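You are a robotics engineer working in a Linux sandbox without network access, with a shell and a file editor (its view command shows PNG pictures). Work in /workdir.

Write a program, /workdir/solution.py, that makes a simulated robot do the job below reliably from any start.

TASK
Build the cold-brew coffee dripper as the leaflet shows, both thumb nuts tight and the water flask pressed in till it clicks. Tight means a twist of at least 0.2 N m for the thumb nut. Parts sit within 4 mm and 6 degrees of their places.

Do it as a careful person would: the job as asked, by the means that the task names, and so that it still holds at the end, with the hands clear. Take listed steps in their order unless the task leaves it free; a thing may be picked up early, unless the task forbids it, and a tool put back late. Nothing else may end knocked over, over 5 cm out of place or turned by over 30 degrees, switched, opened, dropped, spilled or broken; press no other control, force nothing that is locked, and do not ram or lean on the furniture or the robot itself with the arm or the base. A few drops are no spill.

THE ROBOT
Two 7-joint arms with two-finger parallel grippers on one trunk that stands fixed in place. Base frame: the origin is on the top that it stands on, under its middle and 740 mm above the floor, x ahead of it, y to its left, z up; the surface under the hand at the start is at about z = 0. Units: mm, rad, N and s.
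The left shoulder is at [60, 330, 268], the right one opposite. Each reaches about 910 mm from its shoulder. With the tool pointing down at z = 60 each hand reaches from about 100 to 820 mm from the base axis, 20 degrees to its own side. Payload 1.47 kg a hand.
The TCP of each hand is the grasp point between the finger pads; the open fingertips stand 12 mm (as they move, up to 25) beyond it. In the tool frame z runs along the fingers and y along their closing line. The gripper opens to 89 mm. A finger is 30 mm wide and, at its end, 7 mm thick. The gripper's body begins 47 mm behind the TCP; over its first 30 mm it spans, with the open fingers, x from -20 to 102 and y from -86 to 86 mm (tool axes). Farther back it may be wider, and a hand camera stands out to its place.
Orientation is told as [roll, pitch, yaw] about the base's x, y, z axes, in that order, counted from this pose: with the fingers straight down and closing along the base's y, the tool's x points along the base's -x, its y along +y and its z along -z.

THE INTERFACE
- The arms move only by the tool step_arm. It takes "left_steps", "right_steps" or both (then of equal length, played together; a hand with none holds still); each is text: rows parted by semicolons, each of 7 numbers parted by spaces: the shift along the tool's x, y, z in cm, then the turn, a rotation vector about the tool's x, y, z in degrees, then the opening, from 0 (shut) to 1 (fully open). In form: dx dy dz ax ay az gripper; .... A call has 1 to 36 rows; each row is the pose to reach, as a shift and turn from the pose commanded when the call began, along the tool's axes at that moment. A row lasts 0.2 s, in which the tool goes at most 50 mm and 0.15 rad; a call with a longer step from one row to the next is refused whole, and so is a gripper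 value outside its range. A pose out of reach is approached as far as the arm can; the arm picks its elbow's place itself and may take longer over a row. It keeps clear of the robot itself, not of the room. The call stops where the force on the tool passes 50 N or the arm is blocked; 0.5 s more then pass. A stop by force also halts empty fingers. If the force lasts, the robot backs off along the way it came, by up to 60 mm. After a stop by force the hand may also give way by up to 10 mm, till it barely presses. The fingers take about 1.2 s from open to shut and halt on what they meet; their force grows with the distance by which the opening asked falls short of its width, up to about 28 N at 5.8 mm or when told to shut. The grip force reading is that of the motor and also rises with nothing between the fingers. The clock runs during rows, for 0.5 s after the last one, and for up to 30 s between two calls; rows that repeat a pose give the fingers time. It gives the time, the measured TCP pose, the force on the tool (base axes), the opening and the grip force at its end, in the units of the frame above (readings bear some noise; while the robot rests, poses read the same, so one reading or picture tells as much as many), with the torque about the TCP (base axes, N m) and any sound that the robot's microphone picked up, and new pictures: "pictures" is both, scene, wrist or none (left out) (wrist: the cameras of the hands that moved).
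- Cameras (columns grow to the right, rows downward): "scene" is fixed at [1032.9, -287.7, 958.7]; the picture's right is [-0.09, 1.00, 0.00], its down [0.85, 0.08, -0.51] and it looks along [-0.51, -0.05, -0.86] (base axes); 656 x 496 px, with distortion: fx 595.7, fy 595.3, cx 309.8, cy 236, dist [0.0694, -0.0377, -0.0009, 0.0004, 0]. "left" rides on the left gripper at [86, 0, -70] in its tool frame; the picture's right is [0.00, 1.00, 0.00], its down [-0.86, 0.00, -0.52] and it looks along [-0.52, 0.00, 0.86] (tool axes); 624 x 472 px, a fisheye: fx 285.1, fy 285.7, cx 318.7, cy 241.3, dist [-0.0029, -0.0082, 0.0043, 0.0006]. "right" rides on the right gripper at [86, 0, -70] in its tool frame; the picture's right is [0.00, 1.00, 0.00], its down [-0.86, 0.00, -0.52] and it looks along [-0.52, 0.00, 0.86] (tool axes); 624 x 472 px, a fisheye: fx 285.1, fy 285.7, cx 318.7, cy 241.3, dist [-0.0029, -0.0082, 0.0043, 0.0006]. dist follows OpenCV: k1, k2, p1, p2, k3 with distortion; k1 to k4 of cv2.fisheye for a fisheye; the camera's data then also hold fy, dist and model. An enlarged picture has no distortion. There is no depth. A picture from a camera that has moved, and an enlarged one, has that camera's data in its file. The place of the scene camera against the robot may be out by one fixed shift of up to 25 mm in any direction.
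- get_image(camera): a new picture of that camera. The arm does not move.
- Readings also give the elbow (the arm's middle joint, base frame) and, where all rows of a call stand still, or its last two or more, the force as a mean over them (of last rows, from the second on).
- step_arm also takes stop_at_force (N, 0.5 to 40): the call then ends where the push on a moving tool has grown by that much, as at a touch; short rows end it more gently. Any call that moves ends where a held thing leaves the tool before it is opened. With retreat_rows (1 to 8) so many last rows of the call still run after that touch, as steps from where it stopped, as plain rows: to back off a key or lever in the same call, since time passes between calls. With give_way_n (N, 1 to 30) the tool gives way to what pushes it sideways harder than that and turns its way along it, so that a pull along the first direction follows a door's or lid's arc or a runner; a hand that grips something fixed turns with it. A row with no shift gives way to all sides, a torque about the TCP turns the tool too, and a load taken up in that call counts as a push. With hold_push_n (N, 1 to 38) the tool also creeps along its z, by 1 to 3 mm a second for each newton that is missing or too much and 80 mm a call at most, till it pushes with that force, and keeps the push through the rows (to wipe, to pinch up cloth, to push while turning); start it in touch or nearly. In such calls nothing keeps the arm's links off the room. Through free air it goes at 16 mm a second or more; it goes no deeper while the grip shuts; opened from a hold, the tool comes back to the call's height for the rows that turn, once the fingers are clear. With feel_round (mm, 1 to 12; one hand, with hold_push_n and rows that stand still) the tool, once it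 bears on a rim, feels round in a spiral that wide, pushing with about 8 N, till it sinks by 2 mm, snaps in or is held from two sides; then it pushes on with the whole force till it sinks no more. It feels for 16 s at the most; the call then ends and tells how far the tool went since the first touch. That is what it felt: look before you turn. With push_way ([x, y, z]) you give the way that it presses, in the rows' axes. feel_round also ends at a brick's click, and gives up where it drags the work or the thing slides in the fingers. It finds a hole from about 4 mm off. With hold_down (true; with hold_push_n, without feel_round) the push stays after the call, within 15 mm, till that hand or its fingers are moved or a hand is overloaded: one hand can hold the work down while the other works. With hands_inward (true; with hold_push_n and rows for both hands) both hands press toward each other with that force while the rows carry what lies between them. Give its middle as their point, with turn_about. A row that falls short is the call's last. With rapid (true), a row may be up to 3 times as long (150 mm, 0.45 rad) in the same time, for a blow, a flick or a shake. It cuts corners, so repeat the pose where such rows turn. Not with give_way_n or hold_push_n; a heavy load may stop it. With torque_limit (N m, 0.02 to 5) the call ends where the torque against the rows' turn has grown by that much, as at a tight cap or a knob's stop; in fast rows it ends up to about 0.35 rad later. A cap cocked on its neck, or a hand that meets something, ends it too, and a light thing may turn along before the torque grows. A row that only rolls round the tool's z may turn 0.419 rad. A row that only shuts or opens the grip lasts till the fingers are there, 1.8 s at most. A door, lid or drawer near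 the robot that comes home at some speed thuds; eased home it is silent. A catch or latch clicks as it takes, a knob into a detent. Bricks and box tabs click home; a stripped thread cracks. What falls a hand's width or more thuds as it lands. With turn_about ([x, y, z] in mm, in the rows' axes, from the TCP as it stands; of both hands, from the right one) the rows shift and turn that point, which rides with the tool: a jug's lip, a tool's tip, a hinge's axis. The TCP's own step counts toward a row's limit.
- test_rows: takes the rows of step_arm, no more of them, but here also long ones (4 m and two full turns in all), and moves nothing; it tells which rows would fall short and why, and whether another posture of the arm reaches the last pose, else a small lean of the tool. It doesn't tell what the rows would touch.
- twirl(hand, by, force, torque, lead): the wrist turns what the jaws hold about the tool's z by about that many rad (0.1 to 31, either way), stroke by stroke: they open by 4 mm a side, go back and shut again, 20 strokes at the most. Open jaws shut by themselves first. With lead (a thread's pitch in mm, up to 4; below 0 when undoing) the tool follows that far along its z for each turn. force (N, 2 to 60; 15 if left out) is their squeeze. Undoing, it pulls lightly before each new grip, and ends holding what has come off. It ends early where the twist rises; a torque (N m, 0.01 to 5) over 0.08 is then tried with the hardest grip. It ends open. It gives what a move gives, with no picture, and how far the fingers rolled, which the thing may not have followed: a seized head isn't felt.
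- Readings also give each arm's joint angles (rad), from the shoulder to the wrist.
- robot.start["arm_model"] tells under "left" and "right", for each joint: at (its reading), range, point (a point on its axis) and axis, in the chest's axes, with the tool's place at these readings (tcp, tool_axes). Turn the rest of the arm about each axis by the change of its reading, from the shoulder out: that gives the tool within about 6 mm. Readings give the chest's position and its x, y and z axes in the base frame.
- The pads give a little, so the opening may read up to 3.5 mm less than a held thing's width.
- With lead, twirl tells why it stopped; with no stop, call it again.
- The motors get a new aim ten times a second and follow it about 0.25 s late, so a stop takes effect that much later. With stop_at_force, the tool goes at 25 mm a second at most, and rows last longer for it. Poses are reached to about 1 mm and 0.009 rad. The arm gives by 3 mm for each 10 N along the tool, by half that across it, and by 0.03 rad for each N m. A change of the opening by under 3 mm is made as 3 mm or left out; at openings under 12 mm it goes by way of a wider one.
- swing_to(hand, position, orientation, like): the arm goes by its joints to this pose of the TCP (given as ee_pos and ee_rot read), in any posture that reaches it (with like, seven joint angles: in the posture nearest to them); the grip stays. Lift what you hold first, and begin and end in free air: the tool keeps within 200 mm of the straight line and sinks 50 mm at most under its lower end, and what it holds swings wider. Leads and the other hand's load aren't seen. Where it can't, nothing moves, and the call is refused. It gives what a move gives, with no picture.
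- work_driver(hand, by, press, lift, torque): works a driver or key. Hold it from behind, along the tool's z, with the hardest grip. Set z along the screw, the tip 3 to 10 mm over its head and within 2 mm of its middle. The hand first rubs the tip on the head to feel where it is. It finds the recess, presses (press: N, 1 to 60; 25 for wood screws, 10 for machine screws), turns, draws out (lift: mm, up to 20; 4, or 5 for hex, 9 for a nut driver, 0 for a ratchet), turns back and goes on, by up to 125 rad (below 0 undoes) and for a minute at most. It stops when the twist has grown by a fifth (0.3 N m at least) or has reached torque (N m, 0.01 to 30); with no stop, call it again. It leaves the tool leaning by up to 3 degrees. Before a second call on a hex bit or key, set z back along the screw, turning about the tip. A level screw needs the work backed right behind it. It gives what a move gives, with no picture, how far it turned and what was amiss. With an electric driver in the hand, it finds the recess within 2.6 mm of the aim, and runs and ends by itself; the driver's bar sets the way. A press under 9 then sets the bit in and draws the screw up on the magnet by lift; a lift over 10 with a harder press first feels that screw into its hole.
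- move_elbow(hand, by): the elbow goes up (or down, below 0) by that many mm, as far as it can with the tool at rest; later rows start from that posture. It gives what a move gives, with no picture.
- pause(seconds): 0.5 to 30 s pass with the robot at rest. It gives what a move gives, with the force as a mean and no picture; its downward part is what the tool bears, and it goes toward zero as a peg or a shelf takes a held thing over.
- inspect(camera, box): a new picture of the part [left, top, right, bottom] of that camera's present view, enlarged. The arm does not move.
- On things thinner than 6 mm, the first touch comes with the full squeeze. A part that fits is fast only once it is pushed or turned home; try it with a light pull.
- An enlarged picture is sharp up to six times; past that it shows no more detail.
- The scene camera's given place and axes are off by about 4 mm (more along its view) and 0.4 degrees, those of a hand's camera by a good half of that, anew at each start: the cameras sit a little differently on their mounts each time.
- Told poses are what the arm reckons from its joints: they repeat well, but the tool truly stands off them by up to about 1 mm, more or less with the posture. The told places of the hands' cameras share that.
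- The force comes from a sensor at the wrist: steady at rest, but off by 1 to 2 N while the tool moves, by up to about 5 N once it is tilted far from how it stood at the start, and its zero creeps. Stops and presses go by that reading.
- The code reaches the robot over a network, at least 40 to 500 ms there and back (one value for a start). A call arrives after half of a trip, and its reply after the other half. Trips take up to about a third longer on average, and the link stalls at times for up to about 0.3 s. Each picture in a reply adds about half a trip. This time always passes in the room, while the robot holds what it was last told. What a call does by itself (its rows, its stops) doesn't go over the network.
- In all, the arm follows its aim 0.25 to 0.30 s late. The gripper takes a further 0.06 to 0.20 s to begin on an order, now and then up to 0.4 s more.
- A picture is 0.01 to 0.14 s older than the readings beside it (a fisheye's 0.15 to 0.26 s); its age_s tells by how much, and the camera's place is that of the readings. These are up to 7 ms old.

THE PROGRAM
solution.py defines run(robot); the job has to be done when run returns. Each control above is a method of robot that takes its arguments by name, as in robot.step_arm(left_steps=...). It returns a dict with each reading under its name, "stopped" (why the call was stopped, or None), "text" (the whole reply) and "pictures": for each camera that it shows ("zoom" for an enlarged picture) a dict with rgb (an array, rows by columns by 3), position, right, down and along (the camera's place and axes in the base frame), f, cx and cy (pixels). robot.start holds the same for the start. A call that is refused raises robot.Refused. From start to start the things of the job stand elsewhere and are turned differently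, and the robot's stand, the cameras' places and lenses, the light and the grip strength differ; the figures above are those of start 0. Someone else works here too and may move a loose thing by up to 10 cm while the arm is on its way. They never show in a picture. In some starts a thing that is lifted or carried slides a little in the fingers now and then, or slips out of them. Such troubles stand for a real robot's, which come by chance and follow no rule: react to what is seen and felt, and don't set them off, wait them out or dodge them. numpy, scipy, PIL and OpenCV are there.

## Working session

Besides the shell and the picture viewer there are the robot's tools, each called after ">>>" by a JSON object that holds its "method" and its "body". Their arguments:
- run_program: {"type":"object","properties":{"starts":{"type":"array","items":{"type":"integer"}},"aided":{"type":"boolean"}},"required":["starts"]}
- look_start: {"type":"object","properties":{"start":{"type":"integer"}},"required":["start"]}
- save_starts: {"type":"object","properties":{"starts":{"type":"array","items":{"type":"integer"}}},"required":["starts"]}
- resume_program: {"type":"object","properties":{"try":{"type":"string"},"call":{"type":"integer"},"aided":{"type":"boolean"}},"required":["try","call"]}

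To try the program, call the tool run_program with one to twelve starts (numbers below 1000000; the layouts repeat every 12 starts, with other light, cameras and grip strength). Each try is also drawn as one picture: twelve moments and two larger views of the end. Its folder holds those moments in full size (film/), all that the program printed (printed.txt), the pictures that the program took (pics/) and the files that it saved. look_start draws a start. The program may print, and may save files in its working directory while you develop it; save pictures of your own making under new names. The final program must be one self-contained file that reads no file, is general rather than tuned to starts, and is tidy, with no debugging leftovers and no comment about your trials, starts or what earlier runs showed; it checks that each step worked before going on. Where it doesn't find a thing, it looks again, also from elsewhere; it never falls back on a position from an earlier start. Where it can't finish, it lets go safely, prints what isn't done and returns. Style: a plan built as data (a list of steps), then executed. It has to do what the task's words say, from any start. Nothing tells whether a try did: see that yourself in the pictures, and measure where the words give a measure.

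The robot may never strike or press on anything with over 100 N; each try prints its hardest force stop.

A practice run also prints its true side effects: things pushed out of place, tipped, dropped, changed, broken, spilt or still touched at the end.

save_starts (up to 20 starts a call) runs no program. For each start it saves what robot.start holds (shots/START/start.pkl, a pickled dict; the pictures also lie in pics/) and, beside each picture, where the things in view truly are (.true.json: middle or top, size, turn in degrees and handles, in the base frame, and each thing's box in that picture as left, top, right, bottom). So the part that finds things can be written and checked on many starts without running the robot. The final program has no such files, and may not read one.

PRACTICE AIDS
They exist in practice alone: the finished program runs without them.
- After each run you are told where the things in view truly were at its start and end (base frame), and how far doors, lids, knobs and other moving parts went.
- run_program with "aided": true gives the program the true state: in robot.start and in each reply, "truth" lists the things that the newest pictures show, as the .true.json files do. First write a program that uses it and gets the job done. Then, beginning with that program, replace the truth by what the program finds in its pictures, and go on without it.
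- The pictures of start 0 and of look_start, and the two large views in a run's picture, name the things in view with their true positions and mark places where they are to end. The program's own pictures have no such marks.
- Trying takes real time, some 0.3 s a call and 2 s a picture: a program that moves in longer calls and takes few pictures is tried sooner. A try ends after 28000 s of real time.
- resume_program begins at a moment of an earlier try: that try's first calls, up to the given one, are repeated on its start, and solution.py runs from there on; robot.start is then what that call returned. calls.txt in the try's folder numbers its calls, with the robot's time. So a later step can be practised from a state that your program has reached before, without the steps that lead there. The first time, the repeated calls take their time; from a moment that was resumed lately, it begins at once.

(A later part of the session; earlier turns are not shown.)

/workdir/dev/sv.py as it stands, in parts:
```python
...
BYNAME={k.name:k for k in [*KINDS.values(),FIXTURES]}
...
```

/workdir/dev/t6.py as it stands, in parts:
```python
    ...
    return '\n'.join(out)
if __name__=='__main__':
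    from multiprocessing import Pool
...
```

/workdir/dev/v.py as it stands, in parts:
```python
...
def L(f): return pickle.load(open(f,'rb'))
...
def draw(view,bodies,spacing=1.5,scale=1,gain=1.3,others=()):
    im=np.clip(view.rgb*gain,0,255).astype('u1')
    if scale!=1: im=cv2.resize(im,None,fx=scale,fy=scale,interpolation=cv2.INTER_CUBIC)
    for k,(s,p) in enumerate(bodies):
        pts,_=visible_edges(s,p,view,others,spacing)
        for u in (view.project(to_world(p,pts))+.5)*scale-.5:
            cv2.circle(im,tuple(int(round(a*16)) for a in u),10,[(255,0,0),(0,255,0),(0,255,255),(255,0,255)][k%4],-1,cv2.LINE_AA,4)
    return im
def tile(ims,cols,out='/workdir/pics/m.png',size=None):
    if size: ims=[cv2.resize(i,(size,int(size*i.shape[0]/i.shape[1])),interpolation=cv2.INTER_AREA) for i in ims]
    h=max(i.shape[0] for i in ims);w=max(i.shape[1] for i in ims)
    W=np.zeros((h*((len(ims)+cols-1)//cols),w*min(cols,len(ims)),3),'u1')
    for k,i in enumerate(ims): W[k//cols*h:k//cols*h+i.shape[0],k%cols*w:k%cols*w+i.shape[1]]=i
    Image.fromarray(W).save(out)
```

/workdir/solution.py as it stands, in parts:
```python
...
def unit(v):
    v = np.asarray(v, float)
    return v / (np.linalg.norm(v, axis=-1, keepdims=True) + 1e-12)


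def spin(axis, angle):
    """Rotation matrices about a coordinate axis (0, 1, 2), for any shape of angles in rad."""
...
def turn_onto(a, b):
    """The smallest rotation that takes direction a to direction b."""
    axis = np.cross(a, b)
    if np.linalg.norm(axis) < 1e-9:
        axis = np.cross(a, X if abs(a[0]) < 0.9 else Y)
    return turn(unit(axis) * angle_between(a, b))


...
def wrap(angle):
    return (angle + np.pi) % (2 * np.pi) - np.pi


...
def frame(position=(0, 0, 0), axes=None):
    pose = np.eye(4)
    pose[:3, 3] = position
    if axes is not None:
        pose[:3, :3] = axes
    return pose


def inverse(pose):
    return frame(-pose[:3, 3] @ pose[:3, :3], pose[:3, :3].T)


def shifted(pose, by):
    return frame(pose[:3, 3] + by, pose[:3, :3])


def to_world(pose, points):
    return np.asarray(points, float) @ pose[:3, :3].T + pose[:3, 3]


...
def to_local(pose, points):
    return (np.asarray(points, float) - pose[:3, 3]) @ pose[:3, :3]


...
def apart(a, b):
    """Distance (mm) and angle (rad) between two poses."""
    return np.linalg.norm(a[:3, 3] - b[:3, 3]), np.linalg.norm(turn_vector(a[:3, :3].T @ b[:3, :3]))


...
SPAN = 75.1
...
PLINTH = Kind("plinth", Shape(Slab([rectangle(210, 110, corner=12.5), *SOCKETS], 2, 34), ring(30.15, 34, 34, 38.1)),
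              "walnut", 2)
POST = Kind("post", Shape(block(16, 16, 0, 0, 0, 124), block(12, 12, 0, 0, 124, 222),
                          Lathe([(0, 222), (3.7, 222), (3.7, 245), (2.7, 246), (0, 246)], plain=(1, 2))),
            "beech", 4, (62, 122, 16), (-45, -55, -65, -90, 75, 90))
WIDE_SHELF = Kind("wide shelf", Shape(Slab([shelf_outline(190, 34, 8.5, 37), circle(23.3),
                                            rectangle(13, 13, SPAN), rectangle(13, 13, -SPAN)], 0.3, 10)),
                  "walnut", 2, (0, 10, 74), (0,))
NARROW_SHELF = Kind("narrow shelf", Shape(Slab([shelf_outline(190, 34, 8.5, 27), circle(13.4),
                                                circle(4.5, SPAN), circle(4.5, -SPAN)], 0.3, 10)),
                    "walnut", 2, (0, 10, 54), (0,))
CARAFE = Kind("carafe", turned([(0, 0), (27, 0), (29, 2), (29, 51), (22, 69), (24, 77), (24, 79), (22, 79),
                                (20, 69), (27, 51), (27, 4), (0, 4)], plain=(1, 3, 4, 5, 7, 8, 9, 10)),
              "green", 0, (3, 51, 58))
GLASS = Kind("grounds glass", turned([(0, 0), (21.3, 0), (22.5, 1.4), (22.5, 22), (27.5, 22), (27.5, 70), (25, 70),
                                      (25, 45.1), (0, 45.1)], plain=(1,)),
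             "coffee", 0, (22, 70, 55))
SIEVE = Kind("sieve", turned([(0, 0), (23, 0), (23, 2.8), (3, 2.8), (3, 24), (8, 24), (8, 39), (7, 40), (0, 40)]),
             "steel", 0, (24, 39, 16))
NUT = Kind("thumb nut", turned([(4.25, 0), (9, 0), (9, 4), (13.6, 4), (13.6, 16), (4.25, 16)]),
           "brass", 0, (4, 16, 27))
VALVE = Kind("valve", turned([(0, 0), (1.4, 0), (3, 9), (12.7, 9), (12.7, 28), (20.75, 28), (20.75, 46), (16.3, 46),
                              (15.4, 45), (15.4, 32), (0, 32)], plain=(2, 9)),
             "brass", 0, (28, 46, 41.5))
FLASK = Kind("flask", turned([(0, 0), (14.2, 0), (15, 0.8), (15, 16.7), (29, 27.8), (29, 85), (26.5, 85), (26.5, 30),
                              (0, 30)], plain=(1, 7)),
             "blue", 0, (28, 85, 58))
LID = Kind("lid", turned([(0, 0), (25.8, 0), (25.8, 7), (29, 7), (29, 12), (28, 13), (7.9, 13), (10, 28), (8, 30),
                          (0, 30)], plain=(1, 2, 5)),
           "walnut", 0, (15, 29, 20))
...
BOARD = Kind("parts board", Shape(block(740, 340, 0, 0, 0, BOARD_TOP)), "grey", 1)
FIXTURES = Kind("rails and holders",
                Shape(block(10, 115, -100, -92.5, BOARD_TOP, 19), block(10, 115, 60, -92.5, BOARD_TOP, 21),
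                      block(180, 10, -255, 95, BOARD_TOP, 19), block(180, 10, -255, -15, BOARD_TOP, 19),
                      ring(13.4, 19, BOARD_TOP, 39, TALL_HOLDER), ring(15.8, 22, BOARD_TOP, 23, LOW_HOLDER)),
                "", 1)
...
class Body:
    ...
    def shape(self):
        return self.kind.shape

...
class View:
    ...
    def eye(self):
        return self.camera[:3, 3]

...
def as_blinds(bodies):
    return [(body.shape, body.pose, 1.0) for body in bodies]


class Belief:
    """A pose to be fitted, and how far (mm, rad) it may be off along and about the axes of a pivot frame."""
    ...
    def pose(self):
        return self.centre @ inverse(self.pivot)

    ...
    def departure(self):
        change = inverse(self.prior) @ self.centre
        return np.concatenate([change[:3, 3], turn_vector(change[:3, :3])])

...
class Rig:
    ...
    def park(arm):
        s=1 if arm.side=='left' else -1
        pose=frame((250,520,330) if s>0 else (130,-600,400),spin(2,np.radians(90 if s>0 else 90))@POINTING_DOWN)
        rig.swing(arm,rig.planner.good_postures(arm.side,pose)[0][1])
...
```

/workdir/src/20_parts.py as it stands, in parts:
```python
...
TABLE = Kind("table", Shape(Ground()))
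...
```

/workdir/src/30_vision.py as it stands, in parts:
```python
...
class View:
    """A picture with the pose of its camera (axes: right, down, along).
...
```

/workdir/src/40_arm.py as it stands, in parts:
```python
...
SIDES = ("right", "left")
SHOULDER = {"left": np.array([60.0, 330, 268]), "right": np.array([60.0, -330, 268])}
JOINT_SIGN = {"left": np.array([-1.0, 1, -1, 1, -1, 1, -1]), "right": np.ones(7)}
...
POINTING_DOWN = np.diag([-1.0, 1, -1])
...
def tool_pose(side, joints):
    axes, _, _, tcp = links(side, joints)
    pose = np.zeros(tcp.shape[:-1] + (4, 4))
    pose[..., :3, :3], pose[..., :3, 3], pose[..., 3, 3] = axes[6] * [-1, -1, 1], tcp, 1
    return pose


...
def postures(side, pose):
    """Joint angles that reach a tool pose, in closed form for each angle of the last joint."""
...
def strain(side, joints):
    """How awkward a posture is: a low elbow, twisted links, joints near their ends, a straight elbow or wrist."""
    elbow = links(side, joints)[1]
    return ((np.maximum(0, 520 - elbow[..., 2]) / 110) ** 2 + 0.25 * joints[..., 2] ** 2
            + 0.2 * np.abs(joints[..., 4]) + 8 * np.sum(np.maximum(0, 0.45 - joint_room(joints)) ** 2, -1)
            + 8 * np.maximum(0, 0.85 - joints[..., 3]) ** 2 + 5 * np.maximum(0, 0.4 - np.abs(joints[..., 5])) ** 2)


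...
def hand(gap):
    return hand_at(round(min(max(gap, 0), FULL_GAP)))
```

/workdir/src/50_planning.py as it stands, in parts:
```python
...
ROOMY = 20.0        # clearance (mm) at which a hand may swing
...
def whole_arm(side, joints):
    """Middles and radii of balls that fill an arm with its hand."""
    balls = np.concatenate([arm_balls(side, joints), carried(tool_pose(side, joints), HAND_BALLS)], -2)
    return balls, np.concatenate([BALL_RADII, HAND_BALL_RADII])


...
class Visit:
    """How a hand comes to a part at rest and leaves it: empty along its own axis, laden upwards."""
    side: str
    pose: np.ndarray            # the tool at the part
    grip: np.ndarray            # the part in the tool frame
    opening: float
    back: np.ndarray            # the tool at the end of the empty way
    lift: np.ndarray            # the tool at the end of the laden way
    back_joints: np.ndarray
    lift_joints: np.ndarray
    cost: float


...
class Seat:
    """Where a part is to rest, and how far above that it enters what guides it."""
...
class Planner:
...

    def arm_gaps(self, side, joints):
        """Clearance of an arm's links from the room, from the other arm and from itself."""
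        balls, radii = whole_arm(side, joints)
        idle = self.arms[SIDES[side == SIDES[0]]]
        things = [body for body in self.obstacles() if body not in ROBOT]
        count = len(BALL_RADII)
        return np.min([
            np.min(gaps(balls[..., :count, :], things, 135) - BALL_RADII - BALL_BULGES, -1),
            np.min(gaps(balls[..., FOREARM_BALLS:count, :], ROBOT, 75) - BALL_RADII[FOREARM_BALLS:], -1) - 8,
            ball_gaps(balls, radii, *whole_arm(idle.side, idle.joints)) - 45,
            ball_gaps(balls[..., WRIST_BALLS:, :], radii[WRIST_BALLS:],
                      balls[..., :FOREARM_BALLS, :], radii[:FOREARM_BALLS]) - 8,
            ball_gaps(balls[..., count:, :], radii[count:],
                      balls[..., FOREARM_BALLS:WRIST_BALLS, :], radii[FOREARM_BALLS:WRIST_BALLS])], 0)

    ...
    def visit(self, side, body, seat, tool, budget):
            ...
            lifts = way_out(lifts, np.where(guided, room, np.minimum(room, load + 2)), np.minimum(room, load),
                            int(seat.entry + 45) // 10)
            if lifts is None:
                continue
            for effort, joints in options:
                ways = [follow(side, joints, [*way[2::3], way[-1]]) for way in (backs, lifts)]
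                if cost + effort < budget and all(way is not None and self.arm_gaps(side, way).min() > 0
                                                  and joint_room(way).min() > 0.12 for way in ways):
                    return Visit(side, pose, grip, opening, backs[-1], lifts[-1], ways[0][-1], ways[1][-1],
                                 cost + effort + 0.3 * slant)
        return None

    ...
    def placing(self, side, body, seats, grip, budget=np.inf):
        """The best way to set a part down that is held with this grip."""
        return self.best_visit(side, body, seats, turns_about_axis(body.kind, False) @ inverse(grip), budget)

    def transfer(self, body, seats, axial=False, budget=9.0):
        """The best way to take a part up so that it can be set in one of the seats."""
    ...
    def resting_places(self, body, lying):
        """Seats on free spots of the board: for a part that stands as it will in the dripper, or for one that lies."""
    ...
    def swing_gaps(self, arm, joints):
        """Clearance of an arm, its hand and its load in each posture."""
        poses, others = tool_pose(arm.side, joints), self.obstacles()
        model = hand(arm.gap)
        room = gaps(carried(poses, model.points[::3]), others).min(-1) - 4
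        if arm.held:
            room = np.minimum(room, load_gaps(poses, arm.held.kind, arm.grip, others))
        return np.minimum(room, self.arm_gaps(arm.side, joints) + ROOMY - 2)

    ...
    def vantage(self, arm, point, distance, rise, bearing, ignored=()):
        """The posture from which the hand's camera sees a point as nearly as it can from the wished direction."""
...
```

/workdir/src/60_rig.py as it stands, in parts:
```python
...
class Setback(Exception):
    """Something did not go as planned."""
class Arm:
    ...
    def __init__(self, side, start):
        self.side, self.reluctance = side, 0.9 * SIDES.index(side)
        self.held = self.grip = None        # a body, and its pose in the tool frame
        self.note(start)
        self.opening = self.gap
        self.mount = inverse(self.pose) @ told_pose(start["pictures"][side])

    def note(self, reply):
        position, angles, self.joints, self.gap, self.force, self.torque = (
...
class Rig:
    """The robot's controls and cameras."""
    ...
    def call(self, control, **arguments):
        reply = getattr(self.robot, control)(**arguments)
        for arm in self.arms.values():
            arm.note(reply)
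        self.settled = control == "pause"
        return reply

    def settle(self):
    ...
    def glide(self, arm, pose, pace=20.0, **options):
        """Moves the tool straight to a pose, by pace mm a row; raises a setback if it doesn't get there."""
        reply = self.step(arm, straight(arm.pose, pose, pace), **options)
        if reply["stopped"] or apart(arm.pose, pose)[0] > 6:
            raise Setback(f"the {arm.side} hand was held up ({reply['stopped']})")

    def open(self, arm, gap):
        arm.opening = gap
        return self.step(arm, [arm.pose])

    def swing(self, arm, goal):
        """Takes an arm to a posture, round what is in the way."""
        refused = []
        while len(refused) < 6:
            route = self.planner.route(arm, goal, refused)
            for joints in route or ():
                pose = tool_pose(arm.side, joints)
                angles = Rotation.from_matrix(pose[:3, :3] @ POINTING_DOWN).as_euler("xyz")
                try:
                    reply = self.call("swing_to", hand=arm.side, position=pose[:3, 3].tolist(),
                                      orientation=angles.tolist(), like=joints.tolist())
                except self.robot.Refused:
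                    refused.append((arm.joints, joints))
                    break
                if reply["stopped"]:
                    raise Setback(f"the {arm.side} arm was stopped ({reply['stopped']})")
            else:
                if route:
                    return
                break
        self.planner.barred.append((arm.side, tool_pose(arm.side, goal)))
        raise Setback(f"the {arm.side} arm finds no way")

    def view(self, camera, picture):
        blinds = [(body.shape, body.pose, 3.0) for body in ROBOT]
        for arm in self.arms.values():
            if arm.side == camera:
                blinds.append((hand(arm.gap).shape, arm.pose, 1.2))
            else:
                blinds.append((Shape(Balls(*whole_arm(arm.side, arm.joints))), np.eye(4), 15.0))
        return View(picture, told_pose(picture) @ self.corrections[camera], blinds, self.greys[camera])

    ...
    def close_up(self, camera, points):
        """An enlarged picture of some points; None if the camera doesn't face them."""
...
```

```bash
cd /workdir; python3 - <<'EOF'
s=open('src/50_planning.py').read()
s=s.replace('''    back: np.ndarray            # the tool at the end of the empty way
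    lift: np.ndarray            # the tool at the end of the laden way
    back_joints''','''    backs: np.ndarray           # the tool along the empty way
    lifts: np.ndarray           # the tool along the laden way
    back_joints''')
s=s.replace("Visit(side, pose, grip, opening, backs[-1], lifts[-1], ways","Visit(side, pose, grip, opening, backs, lifts, ways")
s=s.replace('''    def arm_gaps(self, side, joints):
        """Clearance of an arm's links from the room, from the other arm and from itself."""
        balls, radii = whole_arm(side, joints)
        idle = self.arms[SIDES[side == SIDES[0]]]
''','''    def arm_gaps(self, side, joints, parked=True):
        """Clearance of an arm's links from the room, from the other arm (parked or as it is) and from itself."""
        balls, radii = whole_arm(side, joints)
        idle = self.arms[OTHER[side]]
''')
s=s.replace("*whole_arm(idle.side, idle.joints)) - 45","*whole_arm(idle.side, idle.rest if parked else idle.joints)) - 45")
s=s.replace("self.arm_gaps(arm.side, joints) + ROOMY - 2","self.arm_gaps(arm.side, joints, False) + ROOMY - 2")
open('src/50_planning.py','w').write(s)
s=open('src/40_arm.py').read()
s=s.replace('''SHOULDER = {''','''OTHER = {"right": "left", "left": "right"}
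PARKED = {"right": (130, -600, 400), "left": (250, 520, 330)}
SHOULDER = {''',1)
open('src/40_arm.py','w').write(s)
s=open('src/60_rig.py').read()
s=s.replace('''        self.opening = self.gap
''','''        self.opening = self.gap
        options = postures(side, frame(PARKED[side], spin(2, np.pi / 2) @ POINTING_DOWN))
        self.rest = options[np.argmin(strain(side, options))]
''')
s=s.replace('''        """Takes an arm to a posture, round what is in the way."""
        refused = []
''','''        """Takes an arm to a posture, round what is in the way; the other arm is parked first."""
        if goal is not arm.rest:
            self.park(self.arms[OTHER[arm.side]])
        refused = []
''')
s=s.replace('''    def view(self, camera, picture):''','''    def park(self, arm):
        if apart(arm.pose, tool_pose(arm.side, arm.rest))[0] > 10:
            self.swing(arm, arm.rest)

    def view(self, camera, picture):''')
s=s.replace('''        if reply["stopped"] or apart(arm.pose, pose)[0] > 6:
            raise Setback(f"the {arm.side} hand was held up ({reply['stopped']})")
''','''        if reply["stopped"] or apart(arm.pose, pose)[0] > 6:
            raise Setback(f"the {arm.side} hand was held up ({reply['stopped']})")
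''')
s=s.replace('''        self.settled = control == "pause"
''','''        self.settled = control == "pause"
        LOG.call(control, arguments, reply)  #DEV
''')
open('src/60_rig.py','w').write(s)
EOF
cat > src/70_scout.py <<'EOF'
# ---------------------------------------------------------------- looking

SURE = 0.42     # share of a part's edges that agree where it truly is


def with_axis_across(grip, kind):
    """A grip as flat pads leave it: the part's axis midway between them, a flat side on each."""
    middle = Z * np.mean(kind.grip[:2])
    axes = turn_onto(grip[:3, 2], unit(grip[:3, 2] * [1, 0, 1])) @ grip[:3, :3]
    if kind.folds == 4:
        axes = axes @ spin(2, -wrap(4 * np.arctan2(axes[1, 0], axes[1, 1])) / 4)
    return frame(to_world(grip, middle) * [1, 0, 1] - axes @ middle, axes)


def grip_belief(arm, play):
    """Where a held part may be, if it can have slid by play (mm)."""
    kind, grip = arm.held.kind, with_axis_across(arm.grip, arm.held.kind)
    closing = grip[1, :3]
    pivot = frame(Z * np.mean(kind.grip[:2]), np.array([np.cross(closing, Z), closing, Z]).T)
    return Belief(arm.pose @ grip, (play, 0.5, play), (0.012, play / 30, play / 30 if kind.folds == 2 else 0.012), pivot)


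def standing_belief(body):
    """Where a part of the dripper may be."""
    return Belief(body.pose, (2, 2, 0.8), (0.004, 0.004, 0.03), frame(body.shape.middle))


def loose_belief(body, play):
    return Belief(body.pose, play, play / 30, frame(body.shape.middle))


def around(pose, shape, margin):
    return to_world(pose, shape.corners + margin * np.sign(shape.corners - shape.middle))


class Scout:
    """Keeps track of where things are."""

    def __init__(self, rig):
        self.rig, self.planner, self.bodies = rig, rig.planner, rig.planner.bodies

    def blinds(self, *ignored):
        return as_blinds([body for body in self.bodies if body not in ignored and body.kind not in (TABLE, BOARD)])

    def face(self, arm, point, distance, rise, bearing, ignored=()):
        """Aims a hand's camera at a point; tells whether it could."""
        joints = self.planner.vantage(arm, point, distance, np.radians(rise), np.radians(bearing), ignored)
        if joints is not None:
            self.rig.swing(arm, joints)
        return joints is not None

    def calibrate(self, arm, plinth, play):
        """Finds how a hand's camera truly sits, from views of the plinth, which may be off by play (mm)."""
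        views = []
        for rise, bearing in ((80, 180), (55, 225), (55, 135), (55, 45), (55, -45)):
            if self.face(arm, plinth.middle, 290, rise, bearing, [plinth]):
                views.append(self.rig.close_up(arm.side, around(plinth.pose, plinth.shape, play)))
        belief, correction = Belief(plinth.pose, play, (0.003, 0.003, play / 100)), Belief(np.eye(4), 3, 0.007)
        agreement, = fit([(plinth.shape, belief)], views, self.blinds(plinth), (7, 5, 3, 2, 1.2, 0.8, 0.6),
                         [0.3] * len(views), correction)
        LOG.fit("cal", views[:1], [(plinth.shape, belief)], [agreement])  #DEV
        if agreement < SURE:
            raise Setback("the plinth isn't where it seemed")
        self.rig.corrections[arm.side] = self.rig.corrections[arm.side] @ correction.pose
        plinth.pose = belief.pose

    def track(self, arm, body, play):
        """Looks at a loose part that is near where it is thought to be; tells whether it was seen there."""
        view = self.rig.close_up(arm.side, around(body.pose, body.shape, 2 * play))
        belief = loose_belief(body, play)
        agreement, = fit([(body.shape, belief)], [view], self.blinds(body), (2 * play, play, 1.2, 0.8, 0.6))
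        LOG.fit("track", [view], [(body.shape, belief)], [agreement])  #DEV
        if agreement > SURE:
            body.pose = belief.pose
        return agreement > SURE

    def gauge(self, arm, hosts, play, focus=None):
        """Measures a held part and the parts that are to take it in one picture; tells which of them were seen."""
        body = arm.held
        points = around(body.pose, body.shape, play)
        view = self.rig.close_up(arm.side, points if focus is None else np.vstack([points, focus]))
        items = [(body.shape, grip_belief(arm, play)), *((host.shape, standing_belief(host)) for host in hosts)]
        agreements = fit(items, [view], self.blinds(body, *hosts), (2 * play, play, 1.2, 0.8, 0.5))
        LOG.fit("gauge", [view], items, agreements)  #DEV
        for part, (_, belief), agreement in zip([body, *hosts], items, agreements):
            if agreement > SURE:
                part.pose = belief.pose
        arm.grip = inverse(arm.pose) @ body.pose
        return agreements > SURE


EOF
cat > src/80_work.py <<'EOF'
# ---------------------------------------------------------------- working


@dataclass
class Fit:
    """A step that sets a part on its hosts, with its foot at a place in the frame of each."""
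    name: str
    kind: Kind
    hosts: tuple
    place: tuple
    entry: float        # how far above its place the part begins to be guided
    gate: float         # how far above its place the guide gets tight
    finish: str = ""    # "screw" or "press"


class Builder:
    """Carries out the steps of the plan."""

    def __init__(self, robot):
        self.bodies, self.parts = [], {}
        self.rig = Rig(robot, self.bodies)
        self.planner, self.scout = self.rig.planner, Scout(self.rig)

    def hosts(self, step):
        return [self.parts[name] for name in step.hosts]

    def seat(self, step):
        """Where a step's part belongs, by the latest that is known of its hosts."""
        hosts, plinth = self.hosts(step), self.parts["plinth"]
        gates = np.array([to_world(host.pose, step.place + step.gate * Z) for host in hosts])
        along = gates[0] - gates[1] if len(hosts) == 2 else plinth.pose[:3, 0]
        return Seat(frame(gates.mean(0) - step.gate * Z, spin(2, np.arctan2(along[1], along[0]))), step.entry)

    def pick(self, body, visit):
        arm, tool = self.rig.arms[visit.side], inverse(visit.grip)
        self.rig.open(arm, visit.opening)
        self.rig.swing(arm, visit.back_joints)
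        for play, way in ((2.5, 35), (1.2, 0)):
            if not self.scout.track(arm, body, play):
                raise Setback(f"the {body.kind.name} isn't where it was")
            goal = body.pose @ tool
            self.rig.glide(arm, shifted(goal, -way * goal[:3, 2]), 10 if way else 4, stop_at_force=6)
        self.rig.open(arm, 0)
        if abs(arm.gap + 1.5 - body.kind.grip[2]) > 4:
            raise Setback(f"the fingers missed the {body.kind.name}")
        arm.held, arm.grip = body, with_axis_across(inverse(arm.pose) @ body.pose, body.kind)
        change = arm.pose @ inverse(visit.pose)
        self.rig.step(arm, [shifted(change @ pose, 0) for pose in visit.lifts], stop_at_force=15)
        self.scout.gauge(arm, [], 2.5)
        return arm

    def over(self, arm, seat, height):
        """The tool pose, nearest to the present one, that holds a part squarely at a height over its seat."""
        body = arm.held
        axes = turn_onto(body.pose[:3, 2], seat.pose[:3, 2]) @ body.pose[:3, :3]
        if body.kind.folds:
            skew = np.arctan2(*(axes.T @ seat.pose[:3, 0])[1::-1])
            axes = axes @ spin(2, wrap(body.kind.folds * skew) / body.kind.folds)
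        return frame(seat.pose[:3, 3] + height * Z, axes) @ inverse(arm.grip)

    def descend(self, arm, seat, gate):
        """Lowers a held part till it meets something; gives its height over the seat."""
        start = arm.held.pose[2, 3] - seat.pose[2, 3]
        heights = [start]
        while heights[-1] > -6:
            heights.append(heights[-1] - (4 if 8 < heights[-1] < gate - 4 else 1))
        self.rig.step(arm, [shifted(arm.pose, (height - start) * Z) for height in heights[1:]], stop_at_force=5)
        return arm.held.pose[2, 3] - seat.pose[2, 3]

    def insert(self, arm, step):
        hosts = self.hosts(step)
        for play, height in ((2.5, step.entry + 15), (1.2, step.gate + 5), (0.8, step.gate + 3), (0.8, step.gate + 3)):
            seat = self.seat(step)
            focus = to_world(shifted(seat.pose, step.gate * Z), step.kind.shape.corners * [1.2, 1.2, 0])
            self.scout.gauge(arm, hosts, play, focus)
            seat = self.seat(step)
            goal = self.over(arm, seat, height)
            miss = (goal @ arm.grip - arm.held.pose)[:2, 3]
            LOG.say("miss", miss, "h", arm.held.pose[2, 3] - seat.pose[2, 3], "turn", np.degrees(apart(goal, arm.pose)[1]))  #DEV
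            if height == step.gate + 3 and np.linalg.norm(miss) < 0.25:
                break
            self.rig.glide(arm, goal, 5, stop_at_force=5)
        height = self.descend(arm, seat, step.gate)
        LOG.say("stop at", height, arm.force)  #DEV
        if height > 2.5:
            self.rig.step(arm, [arm.pose] * 2, hold_push_n=10, feel_round=3, push_way=(-arm.pose[2, :3]).tolist())
            LOG.say("felt", arm.held.pose[2, 3] - seat.pose[2, 3], arm.force)  #DEV

    def screw(self, arm):
        for _ in range(5):
            reply = self.rig.call("twirl", hand=arm.side, by=31, force=15, torque=0.3, lead=1.25)
            LOG.say("twirl", arm.pose[:3, 3], reply["text"].split("time:")[0][:400])  #DEV
            if reply["stopped"]:
                break

    def press(self, arm):
        reply = self.rig.step(arm, [shifted(arm.pose, -Z * k) for k in range(1, 20)], stop_at_force=40)
        LOG.say("press", arm.pose[:3, 3], arm.force, reply["text"][-300:])  #DEV

    def release(self, arm, visit):
        body, arm.held = arm.held, None
        self.rig.open(arm, visit.opening)
        self.rig.glide(arm, arm.pose @ inverse(visit.pose) @ visit.backs[-1], 10, stop_at_force=8)
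        return self.scout.track(arm, body, 2.0)

    def install(self, step):
        body = next(body for body in self.bodies if body.kind is step.kind and not body.fitted)
        axial = step.finish == "screw"
        for _ in range(4):
            visit = self.planner.transfer(body, [self.seat(step)], axial)
            if visit:
                break
            self.relay(body)
        arm = self.pick(body, visit)
        visit = self.planner.placing(arm.side, body, [self.seat(step)], arm.grip)
        if not visit:
            raise Setback("no placing")
        self.rig.swing(arm, visit.lift_joints)
        self.insert(arm, step)
        if step.finish:
            getattr(self, step.finish)(arm)
        self.release(arm, visit)
        LOG.say("DONE", step.name, to_local(self.seat(step).pose, body.pose[:3, 3]), np.degrees(body.tilt))  #DEV
        body.fitted = True
        self.parts[step.name] = body

    def relay(self, body):
        for lying in (False, True):
            seats = self.planner.resting_places(body, lying)
            visit = self.planner.transfer(body, seats)
            if visit:
                break
        arm = self.pick(body, visit)
        visit = self.planner.placing(arm.side, body, seats, arm.grip)
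        self.rig.swing(arm, visit.lift_joints)
        self.scout.gauge(arm, [], 2.0)
        seat = Seat(visit.pose @ visit.grip)
        self.rig.glide(arm, self.over(arm, seat, 6), 10, stop_at_force=5)
        self.descend(arm, seat, 0)
        self.release(arm, visit)


EOF
cat > src/90_plan.py <<'EOF'
# ---------------------------------------------------------------- the plan

POSTS = ("first post", "second post")
PLAN = [
    Fit("first post", POST, ("plinth",), (SPAN, 0, 6), 28, 28),
    Fit("second post", POST, ("plinth",), (-SPAN, 0, 6), 28, 28),
    Fit("carafe", CARAFE, ("plinth",), (0, 0, 34), 4, 4),
    Fit("wide shelf", WIDE_SHELF, POSTS, (0, 0, 123.7), 122, 98),
    Fit("grounds glass", GLASS, ("wide shelf",), (0, 0, -12), 22, 22),
    Fit("sieve", SIEVE, ("grounds glass",), (0, 0, 45.1), 25, 25),
    Fit("narrow shelf", NARROW_SHELF, POSTS, (0, 0, 221.7), 24, 24),
    Fit("first nut", NUT, POSTS[:1], (0, 0, 245), 1, 1, "screw"),
    Fit("second nut", NUT, POSTS[1:], (0, 0, 245), 1, 1, "screw"),
    Fit("valve", VALVE, ("narrow shelf",), (0, 0, -18), 28, 19),
    Fit("flask", FLASK, ("valve",), (0, 0, 32), 14, 14, "press"),
    Fit("lid", LID, ("flask",), (0, 0, 78), 7, 7),
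]


EOF
cat > dev/log.py <<'EOF'
import pickle,time as _time,traceback
np.set_printoptions(precision=2,suppress=True,linewidth=200)
class Log:
    def __init__(s): s.fits=[]; s.lines=[]; s.n=0; s.t=0
    def call(s,control,args,reply):
        s.n+=1; s.t=reply['time']
        side=args.get('hand') or ('left' if 'left_steps' in args else 'right')
        if control!='pause': s.lines.append(f"   [{s.n}] t{s.t:.0f} {control} {side[0]} { {k:(v if k[-5:]!='steps' else v.count(';')+1) for k,v in args.items() if k not in ('hand','like','position','orientation')} } -> {reply[side+'_ee_pos']} F{reply[side+'_contact_force']} g{reply[side+'_finger_gap']} {reply['stopped'] or ''} {[l for l in reply['text'].splitlines() if not l.startswith(('left_','right_','time','chest'))]}")
    def say(s,*a):
        s.lines.append(' '.join(('%.2f'%x if isinstance(x,(float,np.floating)) else str(x)) for x in a))
    def fit(s,tag,views,items,ag):
        s.say(f'  fit#{len(s.fits)}',tag,*[f'| {a:.2f} {b.departure[:3]} {np.degrees(b.departure[3:]).round(1)}' for a,(_,b) in zip(ag,items)])
        names={id(k.shape):k.name for k in globals().values() if isinstance(k,Kind)}
        s.fits.append(dict(tag=tag,views=[dict(png=cv2.imencode('.jpg',v.rgb,[1,97])[1],f=v.focal,c=v.centre,model=v.model,dist=v.dist,camera=v.camera,grey=v.grey) for v in views],
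            items=[(names.get(id(sh)),b.pose,b.prior@inverse(b.pivot),b.stiffness,b.pivot) for sh,b in items],ag=list(ag),arms={k:(a.pose,a.joints,a.gap) for k,a in s.rig.arms.items()},bodies=[(b.kind.name,b.pose) for b in s.rig.planner.bodies]))
    def save(s):
        open('log.txt','w').write('\n'.join(s.lines)); pickle.dump(s.fits,open('fits.pkl','wb'))
LOG=Log()
EOF
cat > dev/quick.py <<'EOF'
def run(robot):
    b=Builder(robot); LOG.rig=b.rig
    names={k.name:k for k in globals().values() if isinstance(k,Kind)}
    tr=[t for t in robot.start['truth'] if 'leaflet' not in t['name']]
    def d(ref): return sum(min(np.linalg.norm(Body(names[n],np.array(p)).middle-t['centre']) for n,p in ref) for t in tr)
    ref=min(REF.values(),key=d)
    b.bodies+=[Body(names[n],np.array(p)) for n,p in ref]
    board=[x for x in b.bodies if x.kind is BOARD][0]; plinth=[x for x in b.bodies if x.kind is PLINTH][0]
    b.bodies+=[Body(TABLE,board.pose),Body(FIXTURES,board.pose)]
    b.parts['plinth']=plinth; plinth.fitted=True
    try:
        b.scout.calibrate(b.rig.arms['right'],plinth,5)
        for step in PLAN:
            LOG.say('=====',step.name); b.install(step)
        b.rig.park(b.rig.arms['right'])
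    except Exception as e:
        LOG.say(traceback.format_exc()); print('FAIL',repr(e))
    LOG.save()
EOF
cat > dev/mkref.py <<'EOF'
from sv import *
R=L('ref.pkl'); R[9].append(('leaflet',frame((348,-666,0),spin(2,np.radians(140))),0))
open('refdata.py','w').write('REF='+repr({s:[(n,p.round(5).tolist()) for n,p,a in v] for s,v in R.items()})+'\n')
EOF
cd dev; python3 mkref.py; cd ..; cat build.sh; ./build.sh dev/log.py dev/refdata.py dev/quick.py; python3 -c "exec(open('solution.py').read())"
```

```text
#!/bin/sh
# build.sh [extra files appended]
cd /workdir; cat src/*.py "$@" > solution.py; python3 -c "import ast;ast.parse(open('solution.py').read())" && wc -l solution.py
1735 solution.pyTraceback (most recent call last):
  File "/workdir/dev/mkref.py", line 3, in <module>
    open('refdata.py','w').write('REF='+repr({s:[(n,p.round(5).tolist()) for n,p,a in v] for s,v in R.items()})+'\n')
                                                                                                    ^^^^^^^
AttributeError: 'list' object has no attribute 'items'
```

>>> {"method": "run_program", "body": {"starts": [0], "aided": true}}

```text
start 0: the program crashed; ended at 0 s after 0 calls; force stops 0; side effects: none; picture: runs/011_start0/film.png
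truly, at the start (base frame, mm): stepped post middle [438.0, -184.0, 27.0], turned 51.0 degrees; stepped post middle [484.0, -138.0, 27.0], turned 51.0 degrees; small carafe middle [196.0, -309.0, 44.0], turned 161.0 degrees; wide shelf middle [509.0, -396.0, 24.0], turned -135.0 degrees; grounds glass middle [225.0, -95.0, 46.0], turned 175.0 degrees; drip sieve middle [378.0, 0.0, 31.0], turned -56.0 degrees; narrow shelf middle [587.0, -474.0, 24.0], turned -135.0 degrees; drip valve middle [170.0, -218.0, 34.0], turned -98.0 degrees; flask lid middle [77.0, -112.0, 26.0], turned 15.0 degrees; thumb nut middle [709.0, -375.0, 19.0], turned -100.0 degrees; thumb nut middle [697.0, -249.0, 8.0], turned 62.0 degrees; water flask middle [200.0, 70.0, 40.0], turned -165.0 degrees; dripper leaflet middle [377.0, -683.0, 133.0], turned 137.0 degrees; dripper plinth middle [354.0, -269.0, 30.0], turned 135.0 degrees; dripper parts board middle [396.0, -226.0, 20.0], turned 135.0 degrees
truly, at the end (base frame, mm): stepped post middle [438.0, -184.0, 27.0], turned 51.0 degrees; stepped post middle [484.0, -138.0, 27.0], turned 51.0 degrees; small carafe middle [196.0, -309.0, 44.0], turned 161.0 degrees; wide shelf middle [509.0, -396.0, 24.0], turned -135.0 degrees; grounds glass middle [225.0, -95.0, 46.0], turned 175.0 degrees; drip sieve middle [378.0, 0.0, 31.0], turned -56.0 degrees; narrow shelf middle [587.0, -474.0, 24.0], turned -135.0 degrees; drip valve middle [170.0, -218.0, 34.0], turned -98.0 degrees; flask lid middle [77.0, -112.0, 26.0], turned 15.0 degrees; thumb nut middle [709.0, -375.0, 19.0], turned -100.0 degrees; thumb nut middle [697.0, -249.0, 8.0], turned 62.0 degrees; water flask middle [200.0, 70.0, 40.0], turned -165.0 degrees; dripper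 leaflet middle [377.0, -683.0, 133.0], turned 137.0 degrees; dripper plinth middle [354.0, -269.0, 30.0], turned 135.0 degrees; dripper parts board middle [396.0, -226.0, 20.0], turned 135.0 degrees
Traceback (most recent call last):
  File "solution.py", line 1723, in run
    ref=min(REF.values(),key=d)
            ^^^
NameError: name 'REF' is not defined
```

```bash
cd /workdir/dev; sed -i 's/R.items()/enumerate(R)/' mkref.py; python3 mkref.py; cd ..; ./build.sh dev/log.py dev/refdata.py dev/quick.py; python3 -c "exec(open('solution.py').read()); print(len(REF))"
```

```text
1736 solution.py
12
```

>>> {"method": "run_program", "body": {"starts": [0], "aided": true}}

```text
start 0: the program ran to its end; ended at 93 s after 70 calls; force stops 0; side effects: tower post1 is still touched; picture: runs/012_start0/film.png
truly, at the start (base frame, mm): stepped post middle [438.0, -184.0, 27.0], turned 51.0 degrees; stepped post middle [484.0, -138.0, 27.0], turned 51.0 degrees; small carafe middle [196.0, -309.0, 44.0], turned 161.0 degrees; wide shelf middle [509.0, -396.0, 24.0], turned -135.0 degrees; grounds glass middle [225.0, -95.0, 46.0], turned 175.0 degrees; drip sieve middle [378.0, 0.0, 31.0], turned -56.0 degrees; narrow shelf middle [587.0, -474.0, 24.0], turned -135.0 degrees; drip valve middle [170.0, -218.0, 34.0], turned -98.0 degrees; flask lid middle [77.0, -112.0, 26.0], turned 15.0 degrees; thumb nut middle [709.0, -375.0, 19.0], turned -100.0 degrees; thumb nut middle [697.0, -249.0, 8.0], turned 62.0 degrees; water flask middle [200.0, 70.0, 40.0], turned -165.0 degrees; dripper leaflet middle [377.0, -683.0, 133.0], turned 137.0 degrees; dripper plinth middle [354.0, -269.0, 30.0], turned 135.0 degrees; dripper parts board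 middle [396.0, -226.0, 20.0], turned 135.0 degrees
truly, at the end (base frame, mm): stepped post middle [301.0, -215.0, 142.0], turned -135.0 degrees; stepped post middle [482.0, -172.0, 345.0], turned 10.0 degrees; small carafe middle [196.0, -309.0, 44.0], turned 161.0 degrees; wide shelf middle [509.0, -396.0, 24.0], turned -135.0 degrees; grounds glass middle [225.0, -95.0, 46.0], turned 175.0 degrees; drip sieve middle [378.0, 0.0, 31.0], turned -56.0 degrees; narrow shelf middle [587.0, -474.0, 24.0], turned -135.0 degrees; drip valve middle [170.0, -218.0, 34.0], turned -98.0 degrees; flask lid middle [77.0, -112.0, 26.0], turned 15.0 degrees; thumb nut middle [709.0, -375.0, 19.0], turned -100.0 degrees; thumb nut middle [697.0, -249.0, 8.0], turned 62.0 degrees; water flask middle [196.0, 70.0, 40.0], turned 180.0 degrees; dripper plinth middle [354.0, -269.0, 30.0], turned 135.0 degrees; dripper parts board middle [396.0, -226.0, 20.0], turned 135.0 degrees
FAIL Setback('the right arm finds no way')
```

```bash
cd /workdir; cut -c1-330 runs/012_start0/log.txt | tail -75
```

```text
   [1] t3 swing_to l {} -> [250.8, 520.2, 329.7] F[0.3, 0.1, -0.1] g88.8  []
   [2] t5 swing_to r {} -> [378.5, -269.4, 235.9] F[0.1, 0.0, 0.1] g88.8  []
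   [4] t9 swing_to r {} -> [308.1, -315.7, 226.2] F[0.2, 0.1, -0.1] g88.8  []
   [6] t16 swing_to r {} -> [308.8, -222.9, 226.3] F[0.3, 0.1, -0.1] g88.8  []
   [8] t20 swing_to r {} -> [402.3, -223.9, 226.8] F[0.1, 0.1, -0.1] g88.8  []
   [10] t23 swing_to r {} -> [399.8, -316.7, 225.6] F[0.1, -0.2, 0.1] g88.8  []
  fit#0 cal | 0.91 [-0.   -0.08  0.31] [-0. -0.  0.]
===== first post
   [12] t27 step_arm r {'right_steps': 1} -> [399.9, -316.5, 226.3] F[0.0, 0.4, 0.1] g41.5  ["right joints allow a turn about the tool's z of: [2.443, -3.84]"]
   [13] t29 swing_to r {} -> [426.8, -178.3, 97.9] F[0.3, 0.1, 0.1] g41.5  []
  fit#1 track | 0.95 [-1.2   0.07 -1.59] [ 0.  -1.6  1.8]
   [15] t32 step_arm r {'right_steps': 3, 'stop_at_force': 6} -> [439.6, -187.0, 76.3] F[0.2, 0.2, 0.0] g41.5  ["right joints allow a turn about the tool's z of: [1.047, -4.887]"]
  fit#2 track | 0.97 [ 1.5  -0.19  0.08] [ 0.   1.  -2.1]
   [17] t36 step_arm r {'right_steps': 9, 'stop_at_force': 6} -> [449.5, -193.6, 43.4] F[0.3, 0.1, 0.1] g41.5  ["right joints allow a turn about the tool's z of: [0.873, -5.236]"]
   [18] t38 step_arm r {'right_steps': 1} -> [449.6, -193.6, 43.4] F[0.2, 0.1, 0.1] g16.1  ["right joints allow a turn about the tool's z of: [0.873, -5.236]"]
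   [19] t40 step_arm r {'right_steps': 5, 'stop_at_force': 15} -> [449.3, -194.4, 93.1] F[0.2, 0.1, -0.4] g16.1  ["right joints allow a turn about the tool's z of: [1.047, -4.887]"]
  fit#3 gauge | 0.77 [-0.47 -0.33  1.3 ] [-0.3  2.  -0.1]
   [21] t44 swing_to r {} -> [445.4, -219.2, 181.6] F[0.1, 0.2, -0.5] g16.1  []
   [22] t46 swing_to r {} -> [313.9, -204.1, 208.0] F[-0.2, 0.1, -0.3] g16.1  []
  fit#4 gauge | 0.79 [0.19 0.53 1.98] [ 0.7 -0.4  0.1] | 0.92 [ 0.45 -1.14 -0.47] [ 0.1 -0.1  0. ]
miss [-0.31  3.11] h 82.82 turn 0.95
   [24] t49 step_arm r {'right_steps': 8, 'stop_at_force': 5} -> [314.5, -203.6, 167.6] F[-0.4, 0.2, -0.6] g16.1  ["right joints allow a turn about the tool's z of: [4.712, -4.363]"]
  fit#5 gauge | 0.82 [ 0.04  0.65 -0.47] [ 0.3 -0.6  0.1] | 0.90 [-0.07  0.86 -0.36] [ 0.  -0.2 -0.5]
miss [0.4  0.45] h 41.93 turn 0.61
   [26] t52 step_arm r {'right_steps': 2, 'stop_at_force': 5} -> [313.5, -202.6, 159.1] F[-0.1, 0.2, -0.4] g16.1  ["right joints allow a turn about the tool's z of: [4.712, -4.363]"]
  fit#6 gauge | 0.82 [-0.02  0.69  0.3 ] [ 0.2  0.3 -0.1] | 0.90 [ 0.11  0.31 -0.1 ] [-0. -0. -0.]
miss [-0.54 -0.92] h 33.80 turn 0.38
   [28] t54 step_arm r {'right_steps': 1, 'stop_at_force': 5} -> [314.0, -202.4, 156.1] F[-0.1, 0.1, -0.5] g16.1  ["right joints allow a turn about the tool's z of: [4.712, -4.363]"]
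  fit#7 gauge | 0.84 [ 0.02  0.88 -0.33] [ 0.3 -0.3  0.1] | 0.86 [ 0.11 -1.02  0.3 ] [0.  0.2 0.7]
miss [-0.51  0.35] h 30.38 turn 1.02
   [30] t56 step_arm r {'right_steps': 1, 'stop_at_force': 5} -> [312.7, -202.8, 156.8] F[-0.2, 0.1, -0.4] g16.1  ["right joints allow a turn about the tool's z of: [4.712, -4.363]"]
   [31] t58 step_arm r {'right_steps': 25, 'stop_at_force': 5} -> [313.0, -202.9, 153.3] F[-0.3, 0.0, 0.6] g16.1 stopped in row 6 (right hand): the force on the tool changed by as much as was asked; the commanded pose now lies on the row's line, as far along as the tool got ["right joints allow a turn about the tool's z of: [4.7
stop at 27.47 [-0.3  0.   0.6]
   [32] t65 step_arm r {'right_steps': 2, 'hold_push_n': 10, 'feel_round': 3, 'push_way': [0.9119451403961308, 0.00492362763782811, 0.4102826084527172]} -> [313.3, -204.8, 127.1] F[-0.1, 0.1, 0.8] g16.1 stopped in row 2 (right hand): it sank and bears again, or is held from two sides; the commanded pose is now the measured one [
felt 1.38 [-0.1  0.1  0.8]
   [33] t66 step_arm r {'right_steps': 1} -> [313.3, -204.9, 127.1] F[-0.1, 0.1, 0.1] g42.0  ["right joints allow a turn about the tool's z of: [4.538, -4.363]"]
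   [34] t69 step_arm r {'right_steps': 7, 'stop_at_force': 8} -> [351.6, -166.7, 151.6] F[-0.2, 0.0, 0.1] g42.0  ["right joints allow a turn about the tool's z of: [4.712, -4.189]"]
  fit#8 track | 0.91 [ 0.29 -1.19  0.16] [ 0.5 -1.8  1.3]
DONE first post [-0.01  6.07  1.61] 2.00
===== second post
   [36] t72 step_arm r {'right_steps': 1} -> [351.5, -166.5, 151.6] F[-0.2, 0.0, 0.2] g42.0  ["right joints allow a turn about the tool's z of: [4.712, -4.189]"]
   [37] t74 swing_to r {} -> [568.4, 135.0, 411.2] F[0.0, 0.4, 0.0] g42.0  []
   [38] t77 swing_to r {} -> [474.4, -132.2, 98.9] F[0.1, 0.0, -0.3] g42.0  []
  fit#9 track | 0.94 [ 0.18 -0.91 -1.23] [-0.1 -1.1 -1.8]
   [40] t80 step_arm r {'right_steps': 3, 'stop_at_force': 6} -> [483.0, -140.7, 76.5] F[0.2, 0.2, -0.2] g42.0  ["right joints allow a turn about the tool's z of: [4.712, -2.269]"]
  fit#10 track | 0.96 [-0.31 -0.01 -0.05] [ 0.  -0.   0.2]
   [42] t84 step_arm r {'right_steps': 9, 'stop_at_force': 6} -> [495.9, -148.8, 44.2] F[0.2, 0.2, -0.1] g42.0  ["right joints allow a turn about the tool's z of: [4.712, -2.269]"]
   [43] t85 step_arm r {'right_steps': 1} -> [495.9, -148.7, 44.2] F[0.1, 0.2, -0.1] g16.1  ["right joints allow a turn about the tool's z of: [4.712, -2.269]"]
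   [44] t88 step_arm r {'right_steps': 5, 'stop_at_force': 15} -> [495.8, -150.5, 94.5] F[-0.2, 0.0, -0.5] g16.1  ["right joints allow a turn about the tool's z of: [4.712, -2.094]"]
  fit#11 gauge | 0.77 [-0.27 -0.37  1.34] [-0.2  1.8 -0.1]
   [46] t91 swing_to r {} -> [507.9, -154.9, 186.7] F[0.4, 0.2, -0.6] g16.1  []
   [47] t92 swing_to r {} -> [503.0, -167.0, 277.6] F[0.6, 0.5, -0.6] g16.1  []
   [48] t93 swing_to r {} -> [483.4, -185.9, 363.6] F[0.4, 0.2, -0.5] g16.1  []
Traceback (most recent call last):
  File "solution.py", line 1732, in run
    LOG.say('=====',step.name); b.install(step)
                                ~~~~~~~~~^^^^^^
  File "solution.py", line 1656, in install
    self.rig.swing(arm, visit.lift_joints)
    ~~~~~~~~~~~~~~^^^^^^^^^^^^^^^^^^^^^^^^
  File "solution.py", line 1404, in swing
    raise Setback(f"the {arm.side} arm finds no way")
<run_path>.Setback: the right arm finds no way
```

```bash
cd /workdir/dev; cat > fv.py <<'EOF'
"""fv.py run cols idx... : overlay logged fits"""
from sv import *
def getfit(run,i,F={}):
    if run not in F: F[run]=L(glob.glob(f'/workdir/runs/{run}*/fits.pkl')[0])
    e=F[run][i]; vs=[]
    for w in e['views']:
        pic=dict(rgb=cv2.imdecode(w['png'],1),f=w['f'][0],fy=w['f'][1],cx=w['c'][0],cy=w['c'][1],model=w['model'],dist=w['dist'])
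        blinds=[]
        for s,(pose,q,gap) in e['arms'].items():
            if np.linalg.norm(pose[:3,3]-w['camera'][:3,3])<130: blinds.append((hand(gap).shape,pose,1.2))
        vs.append(View(pic,w['camera'],blinds,w['grey']))
    return e,vs
if __name__=='__main__':
    ims=[]
    for i in sys.argv[3:]:
        e,vs=getfit(sys.argv[1],int(i))
        for v in vs[:2]:
            im=draw(v,[(BYNAME[n].shape,p) for n,p,*_ in e['items']],2.5)
            cv2.putText(im,f"{i} {e['tag']} "+' '.join('%.2f'%a for a in e['ag']),(4,16),0,.55,(255,255,0),1,cv2.LINE_AA); ims.append(im)
    tile(ims,int(sys.argv[2]))
EOF
python3 fv.py 012 3 1 4 6 8 3 7
```

```text
(no output)
```

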